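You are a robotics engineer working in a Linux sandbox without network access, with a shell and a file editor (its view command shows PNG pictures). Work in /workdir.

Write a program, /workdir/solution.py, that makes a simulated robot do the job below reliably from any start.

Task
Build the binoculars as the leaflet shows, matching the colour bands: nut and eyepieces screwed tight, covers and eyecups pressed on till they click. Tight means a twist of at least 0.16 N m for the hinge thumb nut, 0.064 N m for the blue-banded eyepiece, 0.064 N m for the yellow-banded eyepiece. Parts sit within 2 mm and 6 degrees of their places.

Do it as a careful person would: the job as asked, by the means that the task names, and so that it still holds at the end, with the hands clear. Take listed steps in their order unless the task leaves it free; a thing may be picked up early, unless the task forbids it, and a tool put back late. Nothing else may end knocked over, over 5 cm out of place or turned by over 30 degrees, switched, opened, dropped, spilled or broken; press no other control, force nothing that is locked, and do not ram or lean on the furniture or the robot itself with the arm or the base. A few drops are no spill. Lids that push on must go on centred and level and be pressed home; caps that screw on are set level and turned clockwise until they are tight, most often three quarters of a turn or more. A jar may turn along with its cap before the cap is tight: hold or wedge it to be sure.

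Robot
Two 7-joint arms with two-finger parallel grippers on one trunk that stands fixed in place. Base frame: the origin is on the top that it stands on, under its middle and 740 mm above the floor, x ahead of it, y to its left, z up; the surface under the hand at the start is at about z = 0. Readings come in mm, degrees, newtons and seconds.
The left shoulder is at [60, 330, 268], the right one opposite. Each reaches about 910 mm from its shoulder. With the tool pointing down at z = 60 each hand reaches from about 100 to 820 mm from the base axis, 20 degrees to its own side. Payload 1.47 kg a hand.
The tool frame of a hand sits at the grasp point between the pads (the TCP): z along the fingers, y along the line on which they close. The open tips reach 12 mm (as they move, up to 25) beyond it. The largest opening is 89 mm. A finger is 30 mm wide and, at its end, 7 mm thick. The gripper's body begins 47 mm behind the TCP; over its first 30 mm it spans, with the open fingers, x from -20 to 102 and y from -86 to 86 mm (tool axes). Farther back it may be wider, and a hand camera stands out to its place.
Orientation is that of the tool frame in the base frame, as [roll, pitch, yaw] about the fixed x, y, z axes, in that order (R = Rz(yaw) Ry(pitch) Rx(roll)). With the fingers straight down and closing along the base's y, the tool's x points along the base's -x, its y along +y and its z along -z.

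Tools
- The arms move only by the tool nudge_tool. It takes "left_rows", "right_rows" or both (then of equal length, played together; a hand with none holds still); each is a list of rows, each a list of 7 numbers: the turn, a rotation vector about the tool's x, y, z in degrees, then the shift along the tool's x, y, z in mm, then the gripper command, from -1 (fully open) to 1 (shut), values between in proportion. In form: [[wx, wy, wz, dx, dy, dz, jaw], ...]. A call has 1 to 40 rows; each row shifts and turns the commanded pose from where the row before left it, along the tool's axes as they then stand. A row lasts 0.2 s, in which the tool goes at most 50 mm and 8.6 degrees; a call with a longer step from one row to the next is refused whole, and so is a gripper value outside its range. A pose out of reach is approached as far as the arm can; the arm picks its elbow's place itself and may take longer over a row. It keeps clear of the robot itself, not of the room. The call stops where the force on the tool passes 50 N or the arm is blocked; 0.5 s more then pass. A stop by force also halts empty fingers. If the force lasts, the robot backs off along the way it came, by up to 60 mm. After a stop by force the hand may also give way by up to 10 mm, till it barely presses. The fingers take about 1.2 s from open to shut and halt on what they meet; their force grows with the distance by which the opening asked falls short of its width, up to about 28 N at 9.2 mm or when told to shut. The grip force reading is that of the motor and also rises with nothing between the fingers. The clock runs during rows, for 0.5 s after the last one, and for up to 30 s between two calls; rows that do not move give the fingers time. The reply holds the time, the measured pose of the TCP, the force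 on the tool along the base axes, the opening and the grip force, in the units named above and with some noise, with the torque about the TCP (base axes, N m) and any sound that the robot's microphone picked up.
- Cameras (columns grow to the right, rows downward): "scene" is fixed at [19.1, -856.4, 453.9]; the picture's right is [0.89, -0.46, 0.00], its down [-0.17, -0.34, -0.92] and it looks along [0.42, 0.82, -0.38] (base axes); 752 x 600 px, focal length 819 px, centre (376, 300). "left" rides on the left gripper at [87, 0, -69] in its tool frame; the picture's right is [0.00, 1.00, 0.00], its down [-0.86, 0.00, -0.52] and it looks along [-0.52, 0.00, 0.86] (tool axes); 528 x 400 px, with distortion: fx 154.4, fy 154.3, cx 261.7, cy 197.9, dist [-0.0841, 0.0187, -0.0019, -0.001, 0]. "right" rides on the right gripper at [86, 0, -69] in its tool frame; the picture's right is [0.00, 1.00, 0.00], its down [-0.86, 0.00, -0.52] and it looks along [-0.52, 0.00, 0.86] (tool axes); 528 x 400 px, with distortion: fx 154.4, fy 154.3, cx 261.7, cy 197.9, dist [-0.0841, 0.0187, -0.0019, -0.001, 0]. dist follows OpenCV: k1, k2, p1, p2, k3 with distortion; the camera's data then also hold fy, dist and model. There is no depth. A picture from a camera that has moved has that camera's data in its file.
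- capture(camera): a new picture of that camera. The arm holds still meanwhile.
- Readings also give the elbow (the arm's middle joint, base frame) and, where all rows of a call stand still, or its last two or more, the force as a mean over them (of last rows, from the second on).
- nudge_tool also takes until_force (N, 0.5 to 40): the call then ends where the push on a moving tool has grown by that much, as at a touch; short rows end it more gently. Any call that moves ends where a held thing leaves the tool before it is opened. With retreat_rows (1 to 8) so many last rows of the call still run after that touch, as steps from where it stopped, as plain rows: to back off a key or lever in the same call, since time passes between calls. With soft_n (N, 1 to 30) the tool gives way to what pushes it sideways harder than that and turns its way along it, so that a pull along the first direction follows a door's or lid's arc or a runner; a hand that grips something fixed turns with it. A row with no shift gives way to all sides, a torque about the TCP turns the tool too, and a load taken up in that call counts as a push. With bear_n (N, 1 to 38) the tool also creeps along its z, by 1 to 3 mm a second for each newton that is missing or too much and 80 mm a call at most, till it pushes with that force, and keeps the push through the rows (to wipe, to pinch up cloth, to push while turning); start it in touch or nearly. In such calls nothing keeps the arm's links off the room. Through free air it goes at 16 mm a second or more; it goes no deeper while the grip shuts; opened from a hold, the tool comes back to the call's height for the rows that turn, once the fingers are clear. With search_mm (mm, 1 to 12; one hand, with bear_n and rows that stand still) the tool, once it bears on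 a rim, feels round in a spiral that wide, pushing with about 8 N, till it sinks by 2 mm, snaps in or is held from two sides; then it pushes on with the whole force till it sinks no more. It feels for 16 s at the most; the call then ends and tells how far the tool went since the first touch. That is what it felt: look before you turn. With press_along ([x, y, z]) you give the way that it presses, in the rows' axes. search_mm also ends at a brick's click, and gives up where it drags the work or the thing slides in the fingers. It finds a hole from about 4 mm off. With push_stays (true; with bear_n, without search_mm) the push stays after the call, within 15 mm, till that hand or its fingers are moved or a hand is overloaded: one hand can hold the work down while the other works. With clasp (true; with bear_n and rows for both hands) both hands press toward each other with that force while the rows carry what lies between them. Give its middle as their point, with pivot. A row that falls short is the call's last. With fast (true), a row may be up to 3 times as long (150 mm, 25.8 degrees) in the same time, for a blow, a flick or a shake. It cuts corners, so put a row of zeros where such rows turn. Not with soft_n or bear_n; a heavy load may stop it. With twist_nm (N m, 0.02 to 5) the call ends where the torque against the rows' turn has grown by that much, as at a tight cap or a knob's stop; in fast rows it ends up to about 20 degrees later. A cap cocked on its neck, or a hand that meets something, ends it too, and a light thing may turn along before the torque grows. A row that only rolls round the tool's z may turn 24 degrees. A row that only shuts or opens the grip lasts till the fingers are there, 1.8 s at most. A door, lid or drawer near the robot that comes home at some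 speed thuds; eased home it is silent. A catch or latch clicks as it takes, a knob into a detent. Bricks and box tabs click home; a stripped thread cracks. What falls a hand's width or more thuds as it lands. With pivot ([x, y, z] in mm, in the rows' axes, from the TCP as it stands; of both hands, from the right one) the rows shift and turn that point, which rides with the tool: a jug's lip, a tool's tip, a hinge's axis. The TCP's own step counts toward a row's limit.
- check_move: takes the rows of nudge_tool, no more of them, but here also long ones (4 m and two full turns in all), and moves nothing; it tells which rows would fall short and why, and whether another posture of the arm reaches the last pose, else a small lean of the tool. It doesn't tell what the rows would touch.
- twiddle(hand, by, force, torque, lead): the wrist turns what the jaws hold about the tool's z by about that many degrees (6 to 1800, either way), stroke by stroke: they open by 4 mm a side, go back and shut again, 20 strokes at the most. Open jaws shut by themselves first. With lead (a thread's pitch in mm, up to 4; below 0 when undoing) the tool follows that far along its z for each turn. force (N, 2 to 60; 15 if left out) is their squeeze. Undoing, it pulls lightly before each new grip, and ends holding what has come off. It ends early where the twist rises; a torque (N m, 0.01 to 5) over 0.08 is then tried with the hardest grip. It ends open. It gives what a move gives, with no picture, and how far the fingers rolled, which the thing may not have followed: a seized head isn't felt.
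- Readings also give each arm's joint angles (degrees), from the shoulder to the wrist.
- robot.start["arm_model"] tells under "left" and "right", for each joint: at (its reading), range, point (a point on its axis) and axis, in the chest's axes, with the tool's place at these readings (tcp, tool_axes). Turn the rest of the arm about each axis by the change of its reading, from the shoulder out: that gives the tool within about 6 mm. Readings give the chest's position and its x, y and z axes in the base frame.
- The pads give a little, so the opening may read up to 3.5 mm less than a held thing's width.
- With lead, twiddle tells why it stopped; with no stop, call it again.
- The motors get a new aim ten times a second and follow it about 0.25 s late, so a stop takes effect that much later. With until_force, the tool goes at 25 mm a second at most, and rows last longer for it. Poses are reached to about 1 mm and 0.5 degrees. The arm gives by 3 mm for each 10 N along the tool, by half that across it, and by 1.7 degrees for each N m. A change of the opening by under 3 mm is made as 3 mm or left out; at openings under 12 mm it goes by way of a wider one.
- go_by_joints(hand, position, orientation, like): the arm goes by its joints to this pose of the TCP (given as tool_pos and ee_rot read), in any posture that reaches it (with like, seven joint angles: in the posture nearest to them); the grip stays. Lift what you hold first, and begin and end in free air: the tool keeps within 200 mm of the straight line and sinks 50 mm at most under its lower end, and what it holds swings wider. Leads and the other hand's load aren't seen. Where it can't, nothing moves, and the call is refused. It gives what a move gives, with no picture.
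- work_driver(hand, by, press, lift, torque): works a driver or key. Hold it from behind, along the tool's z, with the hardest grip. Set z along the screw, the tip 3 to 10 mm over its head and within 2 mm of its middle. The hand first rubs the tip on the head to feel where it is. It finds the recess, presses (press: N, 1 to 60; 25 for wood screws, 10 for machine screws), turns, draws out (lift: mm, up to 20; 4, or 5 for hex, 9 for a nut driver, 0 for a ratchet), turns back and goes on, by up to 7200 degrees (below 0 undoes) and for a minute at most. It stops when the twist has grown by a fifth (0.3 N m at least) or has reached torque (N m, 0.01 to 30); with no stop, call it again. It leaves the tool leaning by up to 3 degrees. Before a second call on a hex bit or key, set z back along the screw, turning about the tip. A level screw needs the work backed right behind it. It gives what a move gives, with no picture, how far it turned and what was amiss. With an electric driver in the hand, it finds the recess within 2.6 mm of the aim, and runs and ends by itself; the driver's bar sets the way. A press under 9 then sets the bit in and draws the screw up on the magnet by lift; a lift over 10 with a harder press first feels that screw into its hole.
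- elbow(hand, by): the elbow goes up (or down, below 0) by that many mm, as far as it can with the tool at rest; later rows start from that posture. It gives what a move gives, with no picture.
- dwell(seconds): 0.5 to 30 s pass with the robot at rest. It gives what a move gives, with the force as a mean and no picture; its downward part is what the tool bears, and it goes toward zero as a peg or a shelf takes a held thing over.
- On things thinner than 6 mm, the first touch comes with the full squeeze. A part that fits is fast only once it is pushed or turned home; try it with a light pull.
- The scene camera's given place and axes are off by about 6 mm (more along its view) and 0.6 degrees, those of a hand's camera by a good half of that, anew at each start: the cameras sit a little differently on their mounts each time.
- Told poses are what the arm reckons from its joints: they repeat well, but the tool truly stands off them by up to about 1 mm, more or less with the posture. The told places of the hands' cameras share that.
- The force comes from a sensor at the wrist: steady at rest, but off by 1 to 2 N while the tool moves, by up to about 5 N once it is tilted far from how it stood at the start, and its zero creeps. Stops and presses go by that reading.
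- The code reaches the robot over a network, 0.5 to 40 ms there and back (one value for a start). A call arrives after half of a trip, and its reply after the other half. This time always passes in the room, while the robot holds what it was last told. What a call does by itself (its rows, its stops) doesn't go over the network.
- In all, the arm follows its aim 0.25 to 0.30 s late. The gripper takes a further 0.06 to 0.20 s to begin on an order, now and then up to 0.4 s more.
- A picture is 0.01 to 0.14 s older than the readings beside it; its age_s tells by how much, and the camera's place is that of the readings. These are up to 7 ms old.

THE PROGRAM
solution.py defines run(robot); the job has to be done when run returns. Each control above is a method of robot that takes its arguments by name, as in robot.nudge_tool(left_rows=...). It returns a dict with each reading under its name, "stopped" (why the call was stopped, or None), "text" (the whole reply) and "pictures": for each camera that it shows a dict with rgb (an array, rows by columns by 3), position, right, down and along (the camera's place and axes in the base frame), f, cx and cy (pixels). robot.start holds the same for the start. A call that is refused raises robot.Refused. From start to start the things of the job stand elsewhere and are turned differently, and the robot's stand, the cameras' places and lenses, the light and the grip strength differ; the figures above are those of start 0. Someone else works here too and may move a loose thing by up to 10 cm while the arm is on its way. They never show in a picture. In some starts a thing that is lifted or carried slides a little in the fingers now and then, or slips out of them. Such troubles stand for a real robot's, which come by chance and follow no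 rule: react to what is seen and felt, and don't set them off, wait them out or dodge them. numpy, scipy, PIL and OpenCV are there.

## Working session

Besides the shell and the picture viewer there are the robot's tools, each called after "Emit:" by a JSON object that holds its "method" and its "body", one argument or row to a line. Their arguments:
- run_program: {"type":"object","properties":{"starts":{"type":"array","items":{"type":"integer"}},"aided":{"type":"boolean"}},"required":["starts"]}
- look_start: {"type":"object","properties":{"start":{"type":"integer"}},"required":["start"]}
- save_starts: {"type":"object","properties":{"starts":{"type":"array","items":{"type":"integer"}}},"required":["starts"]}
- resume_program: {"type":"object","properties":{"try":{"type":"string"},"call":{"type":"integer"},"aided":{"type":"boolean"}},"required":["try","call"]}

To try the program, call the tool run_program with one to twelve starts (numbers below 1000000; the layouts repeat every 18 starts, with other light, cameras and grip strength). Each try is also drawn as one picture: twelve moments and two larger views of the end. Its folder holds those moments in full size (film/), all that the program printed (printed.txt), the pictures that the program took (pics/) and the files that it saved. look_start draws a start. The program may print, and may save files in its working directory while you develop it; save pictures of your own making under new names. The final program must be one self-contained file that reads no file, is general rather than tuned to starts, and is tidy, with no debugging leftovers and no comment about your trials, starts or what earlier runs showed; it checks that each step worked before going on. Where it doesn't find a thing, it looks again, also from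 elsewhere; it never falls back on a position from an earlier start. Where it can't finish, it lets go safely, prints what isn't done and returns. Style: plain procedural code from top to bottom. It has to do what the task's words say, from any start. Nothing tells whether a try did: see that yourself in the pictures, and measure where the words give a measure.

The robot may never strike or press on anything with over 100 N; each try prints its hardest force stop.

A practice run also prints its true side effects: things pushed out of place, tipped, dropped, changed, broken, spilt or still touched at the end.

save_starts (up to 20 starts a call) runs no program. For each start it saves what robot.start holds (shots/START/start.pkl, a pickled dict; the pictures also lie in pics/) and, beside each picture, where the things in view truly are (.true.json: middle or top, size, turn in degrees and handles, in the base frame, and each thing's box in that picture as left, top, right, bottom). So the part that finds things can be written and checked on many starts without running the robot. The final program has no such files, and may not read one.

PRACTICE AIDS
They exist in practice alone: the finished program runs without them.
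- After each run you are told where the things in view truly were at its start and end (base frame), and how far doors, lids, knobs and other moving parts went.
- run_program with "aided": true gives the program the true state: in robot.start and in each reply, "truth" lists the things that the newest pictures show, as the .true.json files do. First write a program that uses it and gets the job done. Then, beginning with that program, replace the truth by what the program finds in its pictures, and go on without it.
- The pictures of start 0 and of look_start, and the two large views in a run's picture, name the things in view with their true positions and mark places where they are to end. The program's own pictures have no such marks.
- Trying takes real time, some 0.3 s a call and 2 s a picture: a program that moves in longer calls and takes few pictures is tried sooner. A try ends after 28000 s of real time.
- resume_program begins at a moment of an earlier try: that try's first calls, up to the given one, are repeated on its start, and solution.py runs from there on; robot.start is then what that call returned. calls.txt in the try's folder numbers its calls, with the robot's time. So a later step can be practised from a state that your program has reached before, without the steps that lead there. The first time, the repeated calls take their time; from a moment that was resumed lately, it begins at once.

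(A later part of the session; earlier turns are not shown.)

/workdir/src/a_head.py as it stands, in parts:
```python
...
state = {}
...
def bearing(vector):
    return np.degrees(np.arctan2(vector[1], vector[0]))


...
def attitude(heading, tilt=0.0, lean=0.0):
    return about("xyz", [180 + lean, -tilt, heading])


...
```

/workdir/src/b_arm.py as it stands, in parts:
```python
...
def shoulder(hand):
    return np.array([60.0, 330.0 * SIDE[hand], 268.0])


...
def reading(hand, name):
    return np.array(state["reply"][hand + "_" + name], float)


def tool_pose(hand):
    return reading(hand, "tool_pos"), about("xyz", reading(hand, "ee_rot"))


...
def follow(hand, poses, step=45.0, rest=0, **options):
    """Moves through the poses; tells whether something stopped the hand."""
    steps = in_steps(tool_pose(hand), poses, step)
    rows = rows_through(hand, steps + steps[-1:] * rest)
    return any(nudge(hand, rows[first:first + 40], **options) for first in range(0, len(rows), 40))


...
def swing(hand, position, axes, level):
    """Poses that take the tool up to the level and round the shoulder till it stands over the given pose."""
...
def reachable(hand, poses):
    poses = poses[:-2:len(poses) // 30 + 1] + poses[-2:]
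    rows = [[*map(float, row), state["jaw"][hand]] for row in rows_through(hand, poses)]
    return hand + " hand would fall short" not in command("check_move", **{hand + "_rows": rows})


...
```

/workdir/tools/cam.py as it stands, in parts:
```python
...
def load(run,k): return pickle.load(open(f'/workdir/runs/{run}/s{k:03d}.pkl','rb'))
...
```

```bash
cd /workdir; cat > tools/lg.sh <<'E'
#!/bin/bash
# lg.sh run from to  (call numbers)
awk -v a=$2 -v b=$3 '{n=$1; sub("@","",n)} n ~ /^[0-9]+$/ {c=n+0} c>=a && c<=b' /workdir/runs/$1/log.txt | sed -E 's/ +/ /g; s/\[ /[/g; s/\. /.0 /g; s/-0\.0( |\])/0\1/g; s/nudge/n/; s/until=([0-9.]+)0/u\1/' | cut -c1-${4:-175}
E
chmod +x tools/lg.sh; tools/lg.sh 029_start0 52 125; echo ...; tools/lg.sh 029_start0 210 221; echo ...; tools/lg.sh 029_start0 735 745 260
```

```text
@52 108s calibrate left [14] -> True cpu1
 [2.0 -2.2 0.4 0.3 -0.2 -0.1] (array([316.4, -49.7, 0.3]), np.float64(0.07886714089166516))
@52 108s take_stock [14] -> None cpu14

 <red ring [387.7 -234.2] 0 fit1.00 sup0.67> 
 <eyecup [428.2 -89.0 ] 0 fit0.99 sup0.72> 
 <collar [410.5 176.6] 0 fit0.98 sup0.68> 
 <eyecup [108.7 203.3] 0 fit0.98 sup0.73> 
 <blue eyepiece [333.7 -171.0 ] 315 fit0.95 sup0.69 lying> 
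 <mounted prism [215.1 194.5] 133 fit0.95 sup0.55> 
 <bare prism [332.4 182.3] 126 fit0.95 sup0.30> 
 <dioptre ring [409.7 -327.0 ] 0 fit0.93 sup0.75> 
 <nut [112.6 -84.8] 0 fit0.93 sup0.59> 
 <yellow cover [276.0 -362.9] 15 fit0.93 sup0.55 lying> 
 <yellow eyepiece [182.6 -222.1] 24 fit0.92 sup0.71 lying> 
 <bare prism [404.1 -423.8] 190 fit0.91 sup0.36> 
 <dioptre ring [253.7 338.8] 0 fit0.91 sup0.70> 
 <blue cover [407.3 15.1] 223 fit0.90 sup0.49 lying> 
 <mounted prism [392.5 -154.2] 119 fit0.87 sup0.62>
@52 108s get_bearings -> True cpu22
@53 108s choose_grip collar [0.0 0.0 72.] [0] -> <left seat collar [410.5 176.6] 0 spec[120.0 0.0 0.0 1.5 0.0 ] c0.3> cpu0
 54 128s l n1 [399.3 -73.1 145.9] [180.0 -0.2 -0.2] F [-0.2 0.3 0.1] M [-0.03, -0.02, 0.0] gap 30.5 
 55 137s l n40 [410.3 176.0 130.4] [119.7 -0.1 -0.1] F [0.1 0.2 -0.1] M [-0.02, 0.02, 0.0] gap 30.5 
 56 137s l n1 [410.5 176.0 130.4] [119.6 -0.1 -0.1] F [0.1 0.1 -0.1] M [-0.01, 0.02, 0.0] gap 30.5 
 truth take hinge collar [410.0, 177.0, 7.0] 132.0 0 in tool [1.3 -0.2 123.4]
 measured <collar [410.3 176.7] 0 fit0.98 sup0.63>
 58 138s l n2 [410.4 177.3 99.9] [120.2 0.5 0.3] F [-0.6 0.0 0.0 ] M [-0.01, -0.08, 0.0] gap 30.5 
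 59 141s l n5 u4.0 [410.6 176.6 56.9] [120.2 -0.4 -0.2] F [-0.3 0.1 -0.3] M [-0.01, -0.04, 0.0] gap 30.5 
 truth take hinge collar [410.0, 177.0, 7.0] 132.0 0 in tool [1.0 -0.5 49.9]
 measured <collar [410.6 176.7] 0 fit0.98 sup0.61>
 61 141s l n1 [410.1 176.4 47.0 ] [119.7 0.1 0.1] F [-0.3 -0.2 0.2] M [0.02, -0.04, 0.0] gap 30.5 
 62 142s l n1 [411.0 177.5 46.9] [120.2 0.1 0.1] F [-0.3 0.2 0.2] M [-0.03, -0.03, 0.0] gap 30.5 
 63 143s l n1 [410.4 176.3 47.1] [119.9 -0.2 -0.1] F [-0.4 0.4 -0.2] M [-0.06, -0.05, 0.0] gap 30.5 
 64 144s l n1 [410.6 176.3 47.1] [120.0 -0.2 0.0 ] F [-0.5 0.5 -0.2] M [-0.08, -0.07, 0.0] gap 30.5 
 65 146s l n7 u4.0 [411.0 176.4 26.8] [120.0 0.3 0.2] F [-0.2 0.4 0.2] M [-0.06, -0.02, 0.0] gap 30.5 
 66 147s l n1 [411.1 176.5 26.8] [120.0 0.3 0.2] F [-0.3 0.3 0.2] M [-0.03, -0.04, 0.0] gap 17.9 
 truth seat_in_hand hinge collar [410.0, 177.0, 7.0] 132.0 0 in tool [0.9 -0.6 19.8]
@67 147s take <left seat collar [410.6 176.7] 0 spec[120.0 0.0 0.0 1.5 0.0 ] c0.3 held[0.3 0.1 26.5]> -> True cpu0
 68 148s l n2 [410.0 176.9 38.5] [120.0 0.3 0.2] F [-0.4 0.2 -0.3] M [-0.02, -0.05, 0.0] gap 17.9 
 69 155s l n32 [317.1 -49.9 159.4] [-89.6 0 0.3] F [-0.1 0.5 0.0 ] M [-0.08, -0.02, 0.0] gap 17.9 
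 truth fit_held hinge collar [317.0, -50.0, 140.0] -78.0 0 in tool [0.1 0.2 19.4]
 71 157s l n7 u4.0 [316.1 -49.0 133.7] [-90.1 -0.1 0.2] F [-0.4 0.0 0.2] M [-0.01, -0.05, 0.0] gap 17.9 
 72 158s l n1 [316.2 -50.0 136.3] [-90.0 0.2 -0.4] F [-0.7 0.2 -0.1] M [-0.03, -0.1, 0.0] gap 17.9 
 73 158s l n1 [316.5 -49.0 134.3] [-90.0 -0.1 0.3] F [-0.6 0.1 0.2] M [-0.02, -0.09, 0.0] gap 17.9 
 74 159s l n1 [316.6 -49.1 134.4] [-90.0 -0.3 -0.2] F [-0.1 0.4 0.0 ] M [-0.05, 0.0, -0.01] gap 17.9 
 75 160s l n1 [316.5 -49.7 135.0 ] [-89.5 0.4 0.0 ] F [-0.2 0.3 -0.3] M [-0.04, -0.03, 0.0] gap 17.9 
 76 168s l n40 u2.5 [316.6 -49.6 98.8] [-90.1 -0.1 0.2] F [-0.6 0.4 0.8] M [-0.06, -0.08, 0.0] gap 17.9 STOP stopped in row 39 (left hand): the force on the tool changed by as
@76 168s feel_in <left seat collar [410.6 176.7] 0 spec[120.0 0.0 0.0 1.5 0.0 ] c0.3 held[0.3 0.1 26.5]> [316.5 -49.5 98.8] [-89.9 0 0.0 ] 33.00 -> True cpu0
 77 169s l n1 [316.6 -49.6 98.7] [-90.1 -0.1 0.2] F [-0.5 0.3 0.4] M [-0.05, -0.07, 0.0] gap 30.0 
 78 171s l n5 [316.6 -49.4 154.2] [-90.1 -0.1 0 ] F [-0.5 0.4 -0.1] M [-0.05, -0.07, 0.0] gap 30.0 
@78 171s fasten <left seat collar [410.6 176.7] 0 spec[120.0 0.0 0.0 1.5 0.0 ] c0.3 held[0.3 0.1 26.5]> [0.0 0.0 72.] 0.00 -> True cpu0
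@78 171s fit_held <left seat collar [410.6 176.7] 0 spec[120.0 0.0 0.0 1.5 0.0 ] c0.3 held[0.3 0.1 26.5]> [0.0 0.0 72.] 105 -> True cpu0
@78 171s do_step collar [0.0 0.0 72.] 105 -> True cpu1
 79 177s l n27 [250.4 658.4 320.5] [59.8 0.2 0.1] F [-0.3 0.3 0.2] M [-0.04, -0.03, 0.01] gap 30.0 
@80 177s choose_grip red ring [0.0 0.0 86.] [0] -> <right seat red ring [387.7 -234.2] 0 spec[0.0 0.0 0.0 1.5 0.0 ] c0.3> cpu0
 81 179s r n1 [251.5 -658.1 322.4] [-59.9 -0.1 -0.1] F [0.2 0.1 0.4] M [0.0, 0.03, 0.01] gap 40.0 
 82 183s r n16 [387.2 -233.7 130.2] [0.3 -0.2 0.1] F [0.0 0.1 0.2] M [-0.02, 0.01, 0.01] gap 40.0 
 truth take red hinge ring [388.0, -234.0, 5.0] -170.0 0 in tool [1.2 0.5 125.2]
 measured <red ring [387.9 -234.0 ] 0 fit1.00 sup0.67>
 84 184s r n2 [388.9 -233.9 100.2] [-0.3 0.2 -0.1] F [0.2 0.2 0.7] M [-0.03, 0.02, 0.01] gap 40.0 
 85 186s r n5 u4.0 [387.1 -234.3 51.7] [0.1 -0.1 0.0 ] F [0.2 0.3 0.7] M [-0.04, 0.03, 0.01] gap 40.0 
 truth take red hinge ring [388.0, -234.0, 5.0] -170.0 0 in tool [1.0 -0.3 46.7]
 measured <red ring [388.3 -234.2] 0 fit1.00 sup0.62>
 87 187s r n1 [388.7 -233.9 43.7] [0.0 -0.1 0.0 ] F [0.3 0.5 0.4] M [-0.08, 0.05, 0.01] gap 40.0 
 88 188s r n1 [387.8 -234.7 42.2] [0.0 -0.1 0.0 ] F [0.3 0.3 0.5] M [-0.04, 0.05, 0.01] gap 40.0 
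 89 188s r n1 [388.6 -233.8 43.5] [0.1 0 0.0 ] F [-0.1 -0.1 0.5] M [0.01, -0.01, 0.01] gap 40.0 
 90 189s r n1 [387.9 -234.7 42.3] [0.0 -0.1 0.0 ] F [0.1 0.2 0.4] M [-0.03, 0.02, 0.01] gap 40.0 
 91 191s r n6 u4.0 [389.1 -234.2 26.0 ] [0.1 0.4 -0.2] F [0.2 0.5 0.8] M [-0.07, 0.04, 0.01] gap 40.0 
 92 192s r n1 [389.2 -234.2 26.1] [0.1 0.5 0.0 ] F [0.6 0.9 1.8] M [-0.05, -0.02, 0.02] gap 27.7 
 truth seat_in_hand red hinge ring [388.0, -234.0, 5.0] -170.0 0 in tool [-1.4 -0.2 21.1]
@93 192s take <right seat red ring [388.3 -234.2] 0 spec[0.0 0.0 0.0 1.5 0.0 ] c0.3 held[-1.1 0.0 26.4]> -> True cpu0
 94 194s r n3 [388.5 -233.7 37.9] [0.1 0.5 0.0 ] F [0.0 0.3 0.0 ] M [-0.04, 0.0, 0.0] gap 27.7 
 95 198s r n17 [316.9 -50.8 160.4] [-90.1 0 -0.1] F [0.4 0.5 0.6] M [-0.07, 0.07, 0.0] gap 27.7 
 truth fit_held red hinge ring [317.0, -49.0, 139.0] 99.0 1 in tool [-1.8 -0.1 21.4]
 97 199s r n7 u4.0 [316.5 -51.1 133.3] [-90.0 0 -0.1] F [0.1 0.2 0.3] M [-0.03, 0.02, 0.01] gap 27.7 
 98 200s r n1 [316.7 -51.2 134.3] [-90.1 0 -0.1] F [0.0 0.4 0.1] M [-0.06, 0.0, 0.01] gap 27.7 
 99 201s r n1 [315.8 -50.9 134.3] [-90.1 0 -0.1] F [-0.1 0.2 0.3] M [-0.03, -0.01, 0.0] gap 27.7 
 100 203s r n27 u2.5 [316.0 -51.3 129.5] [-90.1 0 -0.1] F [0.1 -0.1 0.7] M [-0.04, 0.02, 0.0] gap 27.7 STOP stopped in row 7 (right hand): the force on the tool changed by as 
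 101 204s r n3 [315.6 -50.8 133.1] [-90.1 0 -0.1] F [0.2 0.1 0.0 ] M [-0.02, 0.04, 0.0] gap 27.7 
 102 205s r n1 [316.6 -51.3 131.6] [-90.1 0.2 0.4] F [0.1 0.5 0.3] M [-0.08, 0.02, 0.0] gap 27.7 
 103 206s r n1 [317.0 -50.2 131.5] [-89.6 0 -0.1] F [0.3 0.2 0.3] M [-0.02, 0.05, 0.01] gap 27.7 
 104 206s r n1 [316.5 -51.4 132.5] [-90.0 0 0.] F [0.1 0.4 0.0 ] M [-0.06, 0.02, 0.0] gap 27.7 
 105 207s r n1 [317.0 -51.3 132.3] [-90.0 0 0.] F [0.2 0.3 0.2] M [-0.04, 0.02, 0.0] gap 27.7 
 106 209s r n25 u2.5 [317.1 -51.4 129.4] [-90.1 0 0.0 ] F [0.0 0.3 0.8] M [-0.05, 0.0, 0.01] gap 27.7 STOP stopped in row 5 (right hand): the force on the tool changed by as m
 107 210s r n3 [317.2 -51.1 132.6] [-90.0 0 0.] F [-0.1 0.2 0.4] M [-0.03, -0.01, 0.0] gap 27.7 
 108 210s r n1 [316.5 -50.6 131.7] [-90.0 -0.1 0.0 ] F [0.5 0.4 0.4] M [-0.04, 0.07, 0.0] gap 27.7 
 109 211s r n1 [317.0 -49.6 132.4] [-90.1 0 0.0 ] F [0.2 0.4 0.4] M [-0.06, 0.04, 0.0] gap 27.7 
 110 212s r n1 [316.3 -50.5 131.0 ] [-90.0 0 -0.1] F [0.4 0.3 0.4] M [-0.05, 0.06, 0.01] gap 27.7 
 111 213s r n23 u2.5 [316.5 -50.8 129.2] [-90.0 -0.1 -0.1] F [0.1 -0.1 -0.1] M [0.01, 0.02, 0.01] gap 27.7 STOP stopped in row 5 (right hand): the force on the tool changed by
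 112 214s r n3 [315.5 -50.3 132.1] [-90.0 0 0.] F [0.0 0.1 0.3] M [-0.01, 0.01, 0.0] gap 27.7 
 113 215s r n1 [315.5 -50.3 132.0 ] [-90.0 0 -0.1] F [-0.1 0.1 0.2] M [-0.01, -0.01, 0.0] gap 27.7 
 114 217s r n24 u2.5 [316.4 -50.7 128.7] [-90.0 0 -0.1] F [0.3 0.4 0.4] M [-0.07, 0.05, 0.0] gap 27.7 STOP stopped in row 6 (right hand): the force on the tool changed by as m
 115 218s r n3 [315.2 -50.1 132.3] [-90.0 0 0.] F [0.2 0.3 0.3] M [-0.04, 0.04, 0.0] gap 27.7 
 116 219s r n1 [315.8 -51.5 131.0 ] [-90.0 0 -0.1] F [-0.2 0.4 0.1] M [-0.05, -0.02, 0.0] gap 27.7 
 117 220s r n1 [314.9 -50.9 130.9] [-90.0 0 0.] F [-0.1 0.4 0.0 ] M [-0.06, -0.01, 0.0] gap 27.7 
 118 224s r n23 u2.5 [315.5 -51.1 112.3] [-90.0 0 0.] F [0.4 0.5 1.3] M [-0.07, 0.05, 0.01] gap 27.7 STOP stopped in row 21 (right hand): the force on the tool changed by as m
@118 224s feel_in <right seat red ring [388.3 -234.2] 0 spec[0.0 0.0 0.0 1.5 0.0 ] c0.3 held[-1.1 0.0 26.4]> [316.0 -51.0 112.1] [-90.0 0 0.] 19.00 -> True cpu0
 119 225s r n1 [315.5 -51.1 112.2] [-90.1 0 0.0 ] F [0.3 0.5 0.9] M [-0.07, 0.06, 0.01] gap 39.5 
 120 227s r n5 [314.7 -50.8 167.1] [-90.1 -0.1 0.0 ] F [0.1 0.2 0.4] M [-0.04, 0.02, 0.0] gap 39.5 
@120 227s fasten <right seat red ring [388.3 -234.2] 0 spec[0.0 0.0 0.0 1.5 0.0 ] c0.3 held[-1.1 0.0 26.4]> [0.0 0.0 86.] 0.00 -> True cpu0
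@120 227s fit_held <right seat red ring [388.3 -234.2] 0 spec[0.0 0.0 0.0 1.5 0.0 ] c0.3 held[-1.1 0.0 26.4]> [0.0 0.0 86.] 105 -> True cpu0
@120 227s do_step red ring [0.0 0.0 86.] 105 -> True cpu1
 121 233s r n22 [252.4 -658.5 319.6] [-60.0 0.1 0.1] F [0.4 0.4 0.7] M [-0.06, 0.07, 0.01] gap 39.5 
 122 234s r elbow0 by=200.00 [252.4 -658.6 319.8] [-60.0 0.1 0.1] F [0.3 0.3 0.7] M [-0.05, 0.06, 0.01] gap 39.5 
@123 234s choose_grip nut [0.0 0.0 103.3] [0] -> <left seat nut [112.6 -84.8] 0 spec[45.0 0.0 0.0 2.5 0.0 ] c0.3> cpu0
 124 235s l n1 [250.1 658.6 320.3] [59.7 0.2 0.1] F [-0.4 0.0 0.1] M [0.0, -0.05, 0.01] gap 36.1 
 125 241s l n28 [113.1 -84.5 131.3] [45.0 0.1 0.3] F [-0.3 0.1 0.1] M [-0.03, -0.04, 0.01] gap 36.1 
 truth take hinge thumb nut [112.0, -84.0, 7.0] -93.0 0 in tool [-0.6 -0.5 124.3]
 measured <nut [113.4 -83.0 ] 0 fit0.93 sup0.51>
...
 210 393s l n1 [316.7 -49.4 127.3] [33.6 0.4 0.1] F [-0.3 0.1 0.2] M [-0.02, -0.05, 0.24] gap 23.5 
@210 393s screw_tight <left seat nut [113.2 -83.4] 0 spec[45.0 0.0 0.0 2.5 0.0 ] c0.3 held[-0.8 0 27.1]> 0.00 -> True cpu0
 211 394s l n1 [316.7 -49.4 127.2] [33.1 0.4 0.1] F [-0.2 0.2 0.0 ] M [-0.02, -0.03, 0.01] gap 35.6 
 212 396s l n5 [315.9 -49.5 181.6] [33.1 0.4 0.1] F [0.0 0.2 -0.4] M [-0.02, 0.01, 0.0] gap 35.6 
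 213 397s l n3 [316.3 -50.0 160.6] [30.2 -0.1 0.1] F [-0.1 0.3 0.1] M [-0.04, -0.01, 0.01] gap 35.6 
 214 398s l n1 [316.4 -50.0 160.6] [30.2 -0.1 0.1] F [0.0 0.4 0.0 ] M [-0.06, 0.0, 0.01] gap 13.7 
 215 399s l n1 [316.5 -49.5 155.1] [29.8 0.1 -0.1] F [0.2 0.3 0.0 ] M [-0.04, 0.03, -0.01] gap 13.7 
 216 401s l n8 u4.0 [317.0 -49.2 139.8] [30.2 0.2 -0.2] F [0.2 0.1 0.2] M [0.0, 0.03, 0.0] gap 13.7 
 217 403s l n9 u2.5 [316.6 -49.8 135.1] [30.2 -0.1 0.2] F [-0.2 0.5 0.3] M [-0.05, 0.01, 0.0] gap 13.7 STOP stopped in row 8 (left hand): the force on the tool changed by as m
@217 403s touch_top left [316.4 -49.7 110.3] range(0, 360, 30) 14 -> -0.16 cpu0
@217 403s fasten <left seat nut [113.2 -83.4] 0 spec[45.0 0.0 0.0 2.5 0.0 ] c0.3 held[-0.8 0 27.1]> [0.0 0.0 103.3] 0.00 -> True cpu0
@217 403s fit_held <left seat nut [113.2 -83.4] 0 spec[45.0 0.0 0.0 2.5 0.0 ] c0.3 held[-0.8 0 27.1]> [0.0 0.0 103.3] 105 -> True cpu0
@217 403s do_step nut [0.0 0.0 103.3] 105 -> True cpu1
 218 409s l n28 [252.0 660.3 318.7] [59.5 -0.1 -0.1] F [-0.1 0.2 -0.1] M [-0.03, -0.01, 0.01] gap 13.7 
@219 409s choose_grip mounted prism [-1.2 35.8 63.0 ] [0] -> <right seat mounted prism [215.1 194.5] 133 spec[270.0 0.0 0.0 10.5 -6.0 ] c0.4> cpu0
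 220 411s r n1 [250.9 -659.3 319.9] [-60.0 0.1 0.1] F [0.1 0.3 0.7] M [-0.04, 0.03, 0.0] gap 53.5 
 221 419s r n33 [219.4 194.3 200.4] [42.5 -0.2 -0.1] F [0.1 0.4 0.3] M [-0.06, 0.02, 0.01] gap 53.5 
@221 419s take <right seat mounted prism [215.1 194.5] 133 spec[270.0 0.0 0.0 10.5 -6.0 ] c0.4> -> False cpu0
...
 735 1151s r n8 u4.0 [160.7 79.8 47.4] [16.2 0 0.0 ] F [-0.3 0.5 0.9] M [-0.09, -0.04, 0.02] gap 36.1 
 736 1152s r n1 [160.7 79.7 47.4] [16.2 0 0.0 ] F [-0.1 0.6 1.1] M [-0.12, -0.01, 0.02] gap 24.1 
 truth seat_in_hand yellow-banded eyepiece [160.0, 80.0, 18.0] -72.0 1 in tool [-0.6 -0.5 29.4]
@737 1152s take <right seat yellow eyepiece [160.3 80.2] 16 spec[0 0 0 22 0] c0.3 held[-0.3 0.0 47.7]> -> True cpu0
 738 1154s r n3 [160.8 80.2 59.1] [16.2 0 0.1] F [-0.1 0.6 0.3] M [-0.11, 0.0, 0.01] gap 24.1 
 739 1158s r n28 [256.2 -5.8 219.2] [113.0 0.1 0.0 ] F [-0.5 0.7 0.7] M [-0.12, -0.06, 0.01] gap 24.1 
@739 1158s fit_held <right seat yellow eyepiece [160.3 80.2] 16 spec[0 0 0 22 0] c0.3 held[-0.3 0.0 47.7]> [-11.0 -36.0 123.] 129 -> False cpu0
 741 1160s r n8 [159.6 59.7 119.9] [75.9 0.1 0.1] F [-0.4 0.5 0.4] M [-0.08, -0.05, 0.01] gap 24.1 
 742 1164s r n16 u4.0 [159.8 59.3 56.0 ] [75.4 -0.5 -0.3] F [0.0 0.5 0.6] M [-0.08, 0.0, 0.02] gap 24.1 
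 truth put_down yellow-banded eyepiece [160.0, 59.0, 27.0] -13.0 1 in tool [0.0 0.1 29.0 ]
 744 1167s r n17 u2.5 [160.6 60.4 47.3] [75.4 0.1 0.1] F [0.0 0.5 0.9] M [-0.09, -0.02, 0.01] gap 24.1 STOP stopped in row 11 (right hand): the force on the tool changed by as mu
 745 1168s r n1 [160.6 60.4 47.3] [75.4 0.1 0.1] F [-0.3 0.5 0.5] M [-0.09, -0.04, 0.01] gap 35.6 
```

```bash
cd /workdir; sed -n '736,742p' runs/029_start0/calls.txt; cat > e1.py <<'E'
import pickle
def run(robot):
    state.update(pickle.load(open('/workdir/runs/029_start0/state0726.pk','rb')) if 0 else {},robot=robot,reply=robot.start,jaw={'left':-1.0,'right':1.0})
    h='right'; print(reading(h,'joint angles'),tool_pose(h)[0])
    p=np.array([305,-86,220.]); R=attitude(bearing(p-shoulder(h))+145); way=swing(h,p,R,220); print(len(way),reachable(h,way))
    follow(h,way,rest=2); print(state['reply']['text'][:900]); print({k:v for k,v in state['reply'].items() if k not in('text','pictures','truth') and not k.startswith('left')})
E
cat src/a_head.py src/b_arm.py e1.py > solution.py; tools/lg.sh 029_start4 753 757;  tools/lg.sh 029_start4 526 529; tools/lg.sh 029_start5 724 727; tools/lg.sh 029_start2 235 238
```

```text
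736 1152.4 s nudge_tool
737 1152.5 s capture
738 1153.8 s nudge_tool
739 1157.7 s nudge_tool
740 1158.0 s check_move
741 1160.3 s nudge_tool
742 1164.0 s nudge_tool
 753 1190s l n1 [159.9 -159.5 46.6] [-78.9 0.1 -0.1] F [0.3 -0.1 1.1] M [0.01, 0.03, 0.04] gap 23.7 
 truth seat_in_hand blue-banded eyepiece [160.0, -161.0, 18.0] 108.0 0 in tool [1.4 0.1 28.6]
@754 1190s take <left seat blue eyepiece [159.6 -160.2] -169 spec[90 0 0 22 0] c0.4 held[0.5 -0.1 46.9]> -> True cpu0
 755 1191s l n3 [159.4 -160.5 59.1] [-78.9 0.1 -0.1] F [0.2 -0.2 0.5] M [0.05, 0.02, 0.04] gap 23.7 
 756 1192s l n28 [159.7 -159.5 179.0 ] [-78.9 -0.2 0.1] F [0.3 -0.2 0.3] M [0.04, 0.03, 0.03] gap 23.7 
@756 1192s fit_held <left seat blue eyepiece [159.6 -160.2] -169 spec[90 0 0 22 0] c0.4 held[0.5 -0.1 46.9]> [-11.0 36.0 123.] 129 -> False cpu0
@526 868s take <right seat bare prism [231.1 306.8] 197 spec[180 0 0 7 0] c0.5 held[0.5 0.1 31.3]> -> True cpu0
 527 869s r n2 [230.9 306.5 43.2] [17.6 -0.2 0.1] F [-0.2 -0.5 0.0 ] M [0.07, -0.04, -0.02] gap 20.0 
 528 870s r n17 [229.9 307.0 126.7] [17.6 -0.2 0.1] F [-0.3 -0.2 0.6] M [0.03, -0.05, -0.01] gap 20.0 
@528 870s fit_held <right seat bare prism [231.1 306.8] 197 spec[180 0 0 7 0] c0.5 held[0.5 0.1 31.3]> [9.0 -45.8 83.0 ] 88 -> False cpu0
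@724 1082s take <left seat yellow eyepiece [540.6 179.2] -107 spec[30 0 0 22 0] c0.4 held[0.4 0.1 45.7]> -> True cpu0
 725 1083s l n3 [540.3 179.2 58.6] [-77.2 -0.3 0.1] F [-0.1 -0.3 -1.2] M [0.05, -0.01, -0.02] gap 23.6 
 726 1086s l n27 [467.8 19.1 199.4] [-6.6 0.2 -0.2] F [-0.1 -0.5 -1.3] M [0.07, -0.02, -0.02] gap 23.6 
@726 1086s fit_held <left seat yellow eyepiece [540.6 179.2] -107 spec[30 0 0 22 0] c0.4 held[0.4 0.1 45.7]> [-11.0 -36.0 123.] 129 -> False cpu0
 235 438s r n6 u4.0 [167.5 59.1 34.9] [175.3 0 -0.1] F [0.1 0.3 -0.1] M [-0.05, 0.02, 0.0] gap 54.0 
 236 439s r n1 [167.5 59.2 35.1] [175.3 0.1 -0.1] F [0.0 0.0 0.1] M [-0.02, 0.02, 0.0] gap 44.6 
 237 440s r n1 [167.5 59.2 35.1] [175.3 0.1 -0.1] F [0.1 0.3 -0.2] M [-0.05, 0.03, 0.0] gap 53.6 
 238 442s r n5 [167.5 59.2 90.3] [175.3 0 -0.2] F [0.0 0.3 0.5] M [-0.04, 0.03, 0.0] gap 53.6 
@238 442s take <right seat mounted prism [161.7 59.7] 85 spec[90.0 0.0 0.0 10.5 -6.0 ] c0.3> -> False cpu0
```

Emit:
{"method": "resume_program", "body": {
  "try": "runs/029_start0",
  "call": 738,
  "aided": true
}}

```text
start 0: the program ran to its end; ended at 1158 s after 2 calls; force stops 0; side effects: bn barrel r is still touched; picture: runs/030_start0/film.png
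truly, at the start (base frame, mm): hinge collar middle [410.0, 177.0, 7.0], turned 132.0 degrees; red hinge ring middle [388.0, -234.0, 5.0], turned -170.0 degrees; mounted prism middle [215.0, 195.0, 10.0], turned -47.0 degrees; bare prism middle [333.0, 180.0, 10.0], turned -53.0 degrees; dioptre ring middle [255.0, 339.0, 5.0], turned 156.0 degrees; mounted prism middle [393.0, -154.0, 10.0], turned 120.0 degrees; bare prism middle [404.0, -423.0, 10.0], turned -170.0 degrees; dioptre ring middle [410.0, -327.0, 5.0], turned -97.0 degrees; hinge thumb nut middle [112.0, -84.0, 7.0], turned -93.0 degrees; blue-banded prism cover middle [407.0, 16.0, 29.0], turned -116.0 degrees; blue-banded eyepiece middle [334.0, -171.0, 12.0], turned 135.0 degrees; rubber eyecup middle [108.0, 204.0, 9.0], turned -23.0 degrees; yellow-banded prism cover middle [277.0, -363.0, 29.0], turned 39.0 degrees; yellow-banded eyepiece middle [182.0, -222.0, 12.0], turned -157.0 degrees; rubber eyecup middle [429.0, -89.0, 9.0], turned 156.0 degrees; binocular body middle [316.0, -50.0, 57.0], turned -90.0 degrees
truly, at the end (base frame, mm): hinge collar middle [316.0, -49.0, 79.0], turned -88.0 degrees; red hinge ring middle [315.0, -49.0, 91.0], turned 67.0 degrees; mounted prism middle [314.0, -85.0, 73.0], turned 180.0 degrees; bare prism middle [325.0, -96.0, 93.0], turned -90.0 degrees; dioptre ring middle [255.0, 339.0, 5.0], turned 156.0 degrees; mounted prism middle [314.0, -14.0, 73.0], turned 0.0 degrees; bare prism middle [325.0, -4.0, 93.0], turned 90.0 degrees; dioptre ring middle [410.0, -327.0, 5.0], turned -97.0 degrees; hinge thumb nut middle [315.0, -49.0, 103.0], turned -68.0 degrees; blue-banded prism cover middle [315.0, -3.0, 94.0], turned -90.0 degrees; blue-banded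 eyepiece middle [304.0, -13.0, 128.0], turned 90.0 degrees; rubber eyecup middle [108.0, 204.0, 9.0], turned -23.0 degrees; yellow-banded prism cover middle [315.0, -95.0, 94.0], turned -90.0 degrees; yellow-banded eyepiece middle [257.0, -6.0, 190.0], turned 25.0 degrees; rubber eyecup middle [429.0, -89.0, 9.0], turned 156.0 degrees; binocular body middle [315.0, -49.0, 57.0], turned -90.0 degrees
[ 37.4  44.7  57.3 106.7 133.9 -55.3 -80.4] [160.8  79.9  59. ]
23 False
clock: 1157.7
left_tool_pos: [251.0, 660.2, 320.2]
left_ee_rot: [-180.0, 0.3, 60.2]
left_wrist_force: [-0.1, 0.4, 0.0]
left_moment: [-0.06, 0.0, 0.02]
left_finger_gap: 71.1
left_grasp_force: 0.0
left_joint angles: [-59.6, -18.8, -0.3, 120.7, -0.1, 78.3, 0.3]
left_elbow: [37.0, 292.0, 561.9]
right_tool_pos: [256.8, -5.1, 219.2]
right_ee_rot: [-179.9, 0.0, 113.2]
right_wrist_force: [-0.4, 1.1, 0.5]
right_moment: [-0.18, -0.06, 0.01]
right_finger_gap: 24.1
right_grasp_force: 27.9
right_joint angles: [2.4, 65.8, 105.6, 110.9, 118.3, -94.8, -175.3]
right_elbow: [319.0, -268.8, 401.0]
right hand out of reach, approached as far as the arm can: row 17 (row 17: joint 6, 7 at its end (1 is at the shoulder); short by 7.0 mm and 6.0 degrees)
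right joints allow a turn about the tool's z of: [360.0, 0.0]
chest position: [-0.1, -0.1, 267.9]
chest axes: [[1.0, 0.0, 0.0], [0.0, 1.0, 0.0], [0.0, 0.0, 1.0]
{'stopped': None, 'clock': 1157.7, 'right_tool_pos': [256.8, -5.1, 219.2], 'right_ee_rot': [-179.9, 0.0, 113.2], 'right_wrist_force': [-0.4, 1.1, 0.5], 'right_moment': [-0.18, -0.06, 0.01], 'right_finger_gap': 24.1, 'right_grasp_force': 27.9, 'right_joint angles': [2.4, 65.8, 105.6, 110.9, 118.3, -94.8, -175.3], 'right_elbow': [319.0, -268.8, 401.0], 'right hand out of reach, approached as far as the arm can': 'row 17 (row 17: joint 6, 7 at its end (1 is at the shoulder); short by 7.0 mm and 6.0 degrees)', "right joints allow a turn about the tool's z of": [360.0, 0.0], 'chest position': [-0.1, -0.1, 267.9], 'chest axes': [[1.0, 0.0, 0.0], [0.0, 1.0, 0.0], [0.0, 0.0, 1.0]]}
```

```bash
cd /workdir; F='s/M \[[^]]*\]//'; (tools/lg.sh 029_start2 226 235 | grep -v ' n[0-9]'; echo; tools/lg.sh 029_start4 96 104 | grep -v ' n1 '; echo; tools/lg.sh 029_start1 350 397 230| grep -v -E ' n[13] .*gap 5[0-9.]+ $'; echo;  tools/lg.sh 029_start1 466 499 200) | sed "$F" | sed 's/STOP stopped in row \([0-9]*\) ([a-z]* hand): the force on the tool.*/touch\1/'
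```

```text
@226 426s choose_grip mounted prism [-1.2 -35.8 63.0 ] [0] -> <right seat mounted prism [160.0 60.] 76 spec[90.0 0.0 0.0 10.5 -6.0 ] c0.3> cpu0
 truth take mounted prism [160.0, 60.0, 10.0] -104.0 0 in tool [0.8 -0.4 119.6]
 measured <mounted prism [161.5 59.6] 86 fit0.96 sup0.46>
 truth take mounted prism [160.0, 60.0, 10.0] -104.0 0 in tool [7.6 0.4 52.3]
 measured <mounted prism [161.7 59.7] 85 fit0.96 sup0.42>

 96 199s r n26 u2.5 [316.0 -50.7 112.7] [-90.1 -0.1 -0.1] F [-0.2 -0.2 0.8]  gap 26.7 touch25
@96 199s feel_in <right seat red ring [405.0 -108.4] 0 spec[345.0 0.0 0.0 1.5 0.0 ] c0.3 held[0.0 -0.1 26.8]> [316.1 -49.8 112.8] [-90.1 0 0.0 ] 19.00 -> True cpu0
 98 201s r n5 [316.5 -50.2 167.6] [-90.1 -0.2 0.0 ] F [-0.1 0.1 0.3]  gap 40.0 
@98 201s fasten <right seat red ring [405.0 -108.4] 0 spec[345.0 0.0 0.0 1.5 0.0 ] c0.3 held[0.0 -0.1 26.8]> [0.0 0.0 86.] -0.02 -> True cpu0
@98 201s fit_held <right seat red ring [405.0 -108.4] 0 spec[345.0 0.0 0.0 1.5 0.0 ] c0.3 held[0.0 -0.1 26.8]> [0.0 0.0 86.] 105 -> True cpu0
@98 201s do_step red ring [0.0 0.0 86.] 105 -> True cpu1
 99 206s r n22 [250.5 -659.6 320.0 ] [-59.9 -0.2 -0.2] F [0.0 0.1 0.4]  gap 40.0 
 100 208s r elbow0 by=200.00 [250.8 -659.4 320.3] [-59.9 -0.1 -0.3] F [0.1 0.2 0.3]  gap 40.0 
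 SHORT left row 19, 20 (row 19: the arm would meet the other arm; short by 158.0 mm and 0.0 degrees; another posture of the arm reaches the last pose)
@102 208s choose_grip nut [0.0 0.0 103.3] [0] -> <left seat nut [235.3 -270.5] 0 spec[150.0 0.0 0.0 2.5 0.0 ] c0.5> cpu1
 104 217s l n38 [255.1 -260.8 220.1] [154.0 -0.3 -0.2] F [0.2 0.3 0.2]  gap 35.6 
@104 217s take <left seat nut [235.3 -270.5] 0 spec[150.0 0.0 0.0 2.5 0.0 ] c0.5> -> False cpu0

 352 603s l n13 u2.5 [315.5 45.3 106.9] [90.4 0.2 -0.1] F [0.5 -0.1 0.8]  gap 58.7 touch5
 355 607s l n13 u2.5 [316.5 45.0 106.8] [89.9 -0.2 0.1] F [0.8 0.3 0.6]  gap 58.7 touch5
 360 611s l n13 u2.5 [318.4 46.3 109.3] [90.2 -0.3 0.3] F [0.1 -0.3 0.1]  gap 58.7 touch3
 363 615s l n16 u2.5 [317.0 46.5 109.2] [90.2 -0.1 -0.4] F [0.3 -0.3 0.6]  gap 58.7 touch6
 366 618s l n16 u2.5 [316.6 47.6 110.6] [90.2 0.2 0.0 ] F [0.4 -0.2 0.5]  gap 58.7 touch4
 369 622s l n17 u2.5 [315.7 47.7 110.7] [90.2 -0.3 0.3] F [0.5 -0.5 -0.1]  gap 58.7 touch5
 375 628s l n18 u2.5 [314.8 47.2 110.4] [90.2 -0.2 0.2] F [1.0 0.3 0.0 ]  gap 58.7 touch6
 378 632s l n16 u2.5 [314.3 46.0 109.3] [89.8 0 -0.4] F [1.7 0.0 -0.2]  gap 58.7 touch7
 382 636s l n16 u2.5 [315.3 45.5 107.9] [89.8 -0.4 -0.1] F [1.2 0.0 -0.7]  gap 58.7 touch6
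 385 640s l n14 u2.5 [316.1 44.2 106.8] [89.8 0.2 0.0 ] F [0.3 0.0 0.5]  gap 58.7 touch6
 388 643s l n14 u2.5 [316.1 44.4 106.7] [90.3 -0.4 -0.2] F [0.6 0.0 0.4]  gap 58.7 touch5
 393 648s l n14 u2.5 [317.3 44.5 109.4] [90.2 0 0.0 ] F [0.0 -0.1 0.5]  gap 58.7 touch3
@394 649s feel_in <left seat blue cover [540.1 440.2] -77 spec[90 0 0 21 0] c0.4 held[0.1 0.1 41.3]> [315.9 45.9 100.6] [90.1 0 0.0 ] 44.80 -> False cpu0
@394 649s fit_held <left seat blue cover [540.1 440.2] -77 spec[90 0 0 21 0] c0.4 held[0.1 0.1 41.3]> [0.0 46.0 59.2] 104 -> False cpu0
 397 654s l n15 [460.0 399.9 178.9] [9.7 -0.2 0.0 ] F [0.4 0.1 -0.3]  gap 21.7 STOP stopped in row 15 (left hand): the held thing left the tool; the comma
@397 654s put_down <left seat blue cover [540.1 440.2] -77 spec[90 0 0 21 0] c0.4 held[0.1 0.1 41.3]> [0.0 46.0 59.2] -> False cpu0

@466 779s take <left seat blue cover [539.6 440.1] -77 spec[90 0 0 21 0] c0.4 held[-0.5 -0.1 42.5]> -> True cpu0
 467 781s l n3 [539.2 440.9 53.3] [12.8 0.1 -0.1] F [0.6 0.1 -0.4]  gap 58.0 
 468 785s l n19 [315.4 46.1 219.2] [89.7 0.3 0.0 ] F [0.6 0.2 -0.4]  gap 58.0 
 truth fit_held blue-banded prism cover [315.0, 46.0, 212.0] 180.0 0 in tool [-0.1 -0.4 7.2]
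 470 789s l n18 u4.0 [315.2 46.0 148.7] [90.2 -0.1 0.2] F [0.4 0.1 -0.2]  gap 58.0 
 471 790s l n1 [316.2 46.6 150.0 ] [90.2 -0.3 -0.2] F [0.3 0.2 -0.3]  gap 58.0 
 472 799s l n40 u2.5 [316.2 46.6 110.5] [90.2 0.2 -0.4] F [0.6 0.1 -0.6]  gap 58.0 
 473 801s l n13 u2.5 [316.4 46.8 103.8] [90.1 0.2 -0.3] F [0.6 0.8 0.5]  gap 58.0 touch9
@473 801s feel_in <left seat blue cover [539.6 440.1] -77 spec[90 0 0 21 0] c0.4 held[-0.5 -0.1 42.5]> [316.2 46.5 101.8] [90.1 0 0.0 ] 44.80 -> True cpu0
 474 802s l n2 [316.5 46.8 103.7] [90.1 0.1 -0.3] F [-1.0 2.7 5.9]  gap 58.0 
 475 803s l n2 [316.6 46.6 103.7] [90.1 0 -0.3] F [-0.8 3.7 10.0 ]  gap 58.0 
 476 804s l n2 [316.8 46.4 103.7] [90.1 0 -0.2] F [-2.7 3.3 13.8]  gap 58.0 
 477 805s l n2 [316.7 45.9 103.7] [90.1 0 -0.1] F [-2.3 4.1 17.9]  gap 58.0 
 478 806s l n2 [316.7 45.7 103.6] [90.1 -0.1 -0.2] F [-2.1 3.3 17.5]  gap 58.0 
 479 807s l n2 [316.8 45.5 103.6] [90.0 -0.1 -0.2] F [-3.3 5.1 20.7]  gap 58.0 
@479 807s push left 18 -> False cpu0
 480 809s l n1 [316.8 45.6 103.5] [90.0 -0.1 -0.2] F [0.7 0.3 0.0 ]  gap 70.9 
 481 810s l n5 [315.1 47.6 149.3] [90.0 0.3 -0.4] F [0.9 0.1 -0.2]  gap 70.9 
 482 813s l n9 [315.5 46.2 162.6] [41.1 0 0.2] F [0.5 0.5 0.0 ]  gap 70.9 
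 483 814s l n1 [315.7 46.1 162.6] [41.1 0 0.2] F [0.8 0.3 -0.1]  gap 36.9 
 484 815s l n1 [316.0 45.6 157.3] [41.1 0 0.2] F [0.3 0.2 0.1]  gap 36.9 
 485 816s l n1 [315.9 45.8 157.2] [41.1 0 0.2] F [0.4 -0.1 0.3]  gap 36.9 
 486 817s l n8 u4.0 [316.7 46.4 155.3] [41.2 0 0.3] F [0.3 0.1 0.6]  gap 37.2 touch4
@486 817s touch_top left [316.0 46.0 113.3] (41.00 221.00) 37 -> 17.82 cpu0
 487 818s l n2 [316.7 46.2 155.4] [41.2 -0.2 -0.3] F [-0.3 1.2 4.6]  gap 37.2 
 488 819s l n2 [316.7 46.0 155.2] [41.2 -0.1 -0.2] F [-0.1 2.2 8.8]  gap 37.6 
 489 820s l n2 [316.8 45.7 154.8] [41.2 -0.1 -0.1] F [-1.0 3.2 12.8]  gap 38.0 
 490 821s l n2 [316.7 45.5 154.6] [41.2 0 0.0 ] F [-1.8 4.1 15.6]  gap 38.4 
 491 822s l n2 [316.9 45.3 154.4] [41.2 -0.1 0.1] F [-3.7 3.4 19.6]  gap 38.8 
 492 823s l n2 [316.6 45.2 154.3] [41.2 0 0.1] F [-3.5 4.3 23.4]  gap 38.8 
 493 824s l n2 [316.4 45.1 154.0 ] [41.2 0 0.2] F [-5.3 4.3 28.0 ]  gap 39.1 
 494 825s l n2 [315.3 46.0 153.4] [41.1 0.1 0.6] F [-5.9 8.1 31.6]  gap 40.5 
 495 826s l n2 [314.6 46.8 152.3] [40.9 0.2 0.8] F [-9.5 9.7 35.8]  gap 41.2 
 496 827s l n2 [312.9 49.4 150.3] [41.1 0.2 1.2] F [-12.6 14.7 37.4]  gap 42.8 
 497 828s l n2 [313.4 49.5 137.0 ] [41.2 0.1 -0.2] F [-1.0 3.1 6.6]  gap 36.9 
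 498 829s l n2 [313.9 49.0 136.5] [41.2 0 -0.5] F [-1.3 3.2 9.7]  gap 37.2 
@498 829s push left 38 -> False cpu0
 499 831s l n3 [313.3 49.3 177.5] [41.1 -0.1 -0.4] F [0.5 0.1 -0.1]  gap 37.2 
@499 831s fasten <left seat blue cover [539.6 440.1] -77 spec[90 0 0 21 0] c0.4 held[-0.5 -0.1 42.5]> [0.0 46.0 59.2] 0.03 -> False cpu0
@499 831s fit_held <left seat blue cover [539.6 440.1] -77 spec[90 0 0 21 0] c0.4 held[-0.5 -0.1 42.5]> [0.0 46.0 59.2] 104 -> False cpu0
```

```bash
cd /workdir; cat > tools/slides.py <<'E'
import sys,glob,re,numpy as np
for d in sorted(glob.glob(f'/workdir/runs/{sys.argv[1]}_*')):
    print('==',d[-12:]); last=None; call=0
    for l in open(d+'/log.txt'):
        m=re.match(r'\s+(\d+) (\d+)s',l)
        if m: call=int(m[1])
        if 'left the tool' in l: print('  OUT',call,l[12:60].strip(),last and last[0],re.findall(r'STOP(.*)',l)[0][:20],re.findall('heard.*',l))
        m=re.match(r'\s+truth (\S+) (.*?) \[(.*?)\] (\S+) (\S+) in tool \[(.*)\]',l)
        if m:
            v=np.array(m[6].split(),float)
            if m[1]=='seat_in_hand': last=(m[2],v,m[5])
            elif m[1]!='take' and last and (np.linalg.norm(v-last[1])>1.6 or (m[1]=='fit_held' and int(m[5])>1)): print('  slide',call,m[1],m[2][:22],np.round(v-last[1],1),'tilt',last[2],m[5],'' if m[2]==last[0] else '(other)')
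E
python3 tools/slides.py 029; tools/lg.sh 029_start1 395 466 200 | grep -E 'cover|@' | cut -c1-190; grep -m1 -A0 'left the tool' runs/029_start1/log.txt | cut -c150-
```

```text
== s/029_start0
== s/029_start1
  slide 323 fit_held blue-banded prism cove [ 0.  -0.3  6. ] tilt 0 1 
  OUT 397 4s l nudge15 [460.  399.9 178.9] [ 9.7 -0.2  0. blue-banded prism cover  stopped in row 15 ( []
== s/029_start2
  slide 109 fit_held hinge thumb nut [-1.5 -0.5 -0.3] tilt 0 0 
  slide 221 put_down mounted prism [1.9 0.2 2.3] tilt 0 0 
== s/029_start4
== s/029_start5
  slide 206 fit_held mounted prism [-1.9  0.8  0.2] tilt 0 0 
  slide 360 fit_held blue-banded prism cove [2.2 1.3 0.3] tilt 0 0 
  slide 538 fit_held blue-banded eyepiece [0.3 0.  2.5] tilt 1 0 
  slide 614 put_down blue-banded eyepiece [-0.1 -0.5  5.7] tilt 1 3 
  slide 847 put_down yellow-banded eyepiece [-0.2  0.8  1.7] tilt 0 0 
== s/029_start6
  slide 224 fit_held mounted prism [1.1 1.  2.3] tilt 0 0 
  slide 302 put_down mounted prism [1.2 0.3 2.2] tilt 0 0 
  slide 387 fit_held bare prism [ 1.  -1.5 -0.3] tilt 0 0 
  slide 484 put_down bare prism [ 0.8 -1.4  1.7] tilt 0 1 
  slide 896 put_down blue-banded prism cove [-2.5 -0.8 -0.4] tilt 101 104 
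  OUT 969 14s l nudge3 [265.2  48.9 162.6] [40.9 -0.1  0. blue-banded prism cover  stopped in row 3 (l []
  OUT 1005 377s l nudge5 [ 248.9 -216.5   99.3] [-162.1   6 yellow-banded prism cover  stopped in row 5 (l []
  slide 1127 put_down yellow-banded prism co [ 0.1 -1.6  1.5] tilt 0 90 
  slide 1144 fit_held yellow-banded prism co [ 2.1 -1.   0.7] tilt 90 90 
  slide 1224 put_down yellow-banded prism co [2.2 0.4 0. ] tilt 90 90 
  slide 1244 fit_held yellow-banded prism co [-0.1  0.   1.3] tilt 90 90 
  slide 1340 fit_held yellow-banded prism co [ 0.6 -0.7  0.6] tilt 90 90 
  slide 1446 fit_held yellow-banded prism co [ 0.3 -1.1  0.3] tilt 90 90 
  slide 1523 put_down yellow-banded prism co [ 1.1 -0.4  2. ] tilt 90 93 
  slide 1540 fit_held yellow-banded prism co [ 0.1 -1.5  0.5] tilt 90 90 
  slide 1650 fit_held yellow-banded prism co [-0.2 -0.9 -0.2] tilt 90 90 
@397 654s put_down <left seat blue cover [540.1 440.2] -77 spec[90 0 0 21 0] c0.4 held[0.1 0.1 41.3]> [0.0 46.0 59.2] -> False cpu0
@429 711s take_stock [14] -> None cpu11
 <blue cover [430.1 470.1] 151 fit0.95 sup0.45 lying> 
 <yellow cover [363.4 -356.2] 20 fit0.95 sup0.50 lying> 
@431 728s choose_grip blue cover [0.0 46.0 59.2] [1] -> <left stand blue cover [430.1 470.1] 151 spec[0 -30 0 13 -3] c1.1> cpu0
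 truth take blue-banded prism cover [430.0, 470.0, 30.0] -121.0 90 in tool [50.1 -1.6 85.7]
 measured <blue cover [432.0 469.9] 148 fit0.95 sup0.48 lying>
 truth take blue-banded prism cover [430.0, 470.0, 30.0] -121.0 90 in tool [38.9 -1.1 60.6]
 measured <blue cover [431.9 469.7] 148 fit0.95 sup0.48 lying>
 truth seat_in_hand blue-banded prism cover [430.0, 470.0, 30.0] -121.0 90 in tool [7.4 -0.9 4.3]
@444 745s take <left stand blue cover [431.9 469.7] 148 spec[0 -30 0 13 -3] c1.1 held[-24.4 0 23.6]> -> True cpu0
 truth put_down blue-banded prism cover [540.0, 440.0, 46.0] 102.0 0 in tool [7.5 -0.7 4.4]
@452 763s put_down <left stand blue cover [540.0 440.] -77 spec[0 -30 0 13 -3] c1.1 held[-24.4 0 23.6]> [0.0 46.0 59.2] -> True cpu0
@453 763s choose_grip blue cover [0.0 46.0 59.2] [1] -> <left seat blue cover [540.0 440.] -77 spec[90 0 0 21 0] c0.4> cpu0
 truth take blue-banded prism cover [540.0, 439.0, 36.0] 103.0 0 in tool [-0.3 0.9 94.9]
 measured <blue cover [539.7 439.9] -77 fit0.95 sup0.49>
 truth take blue-banded prism cover [540.0, 439.0, 36.0] 103.0 0 in tool [0.5 1.0 73.7]
 measured <blue cover [539.6 440.1] -77 fit0.95 sup0.47>
 truth seat_in_hand blue-banded prism cover [539.0, 441.0, 36.0] 103.0 0 in tool [-0.8 -0.4 6.6]
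@466 779s take <left seat blue cover [539.6 440.1] -77 spec[90 0 0 21 0] c0.4 held[-0.5 -0.1 42.5]> -> True cpu0
he held thing left the tool; the comma
```

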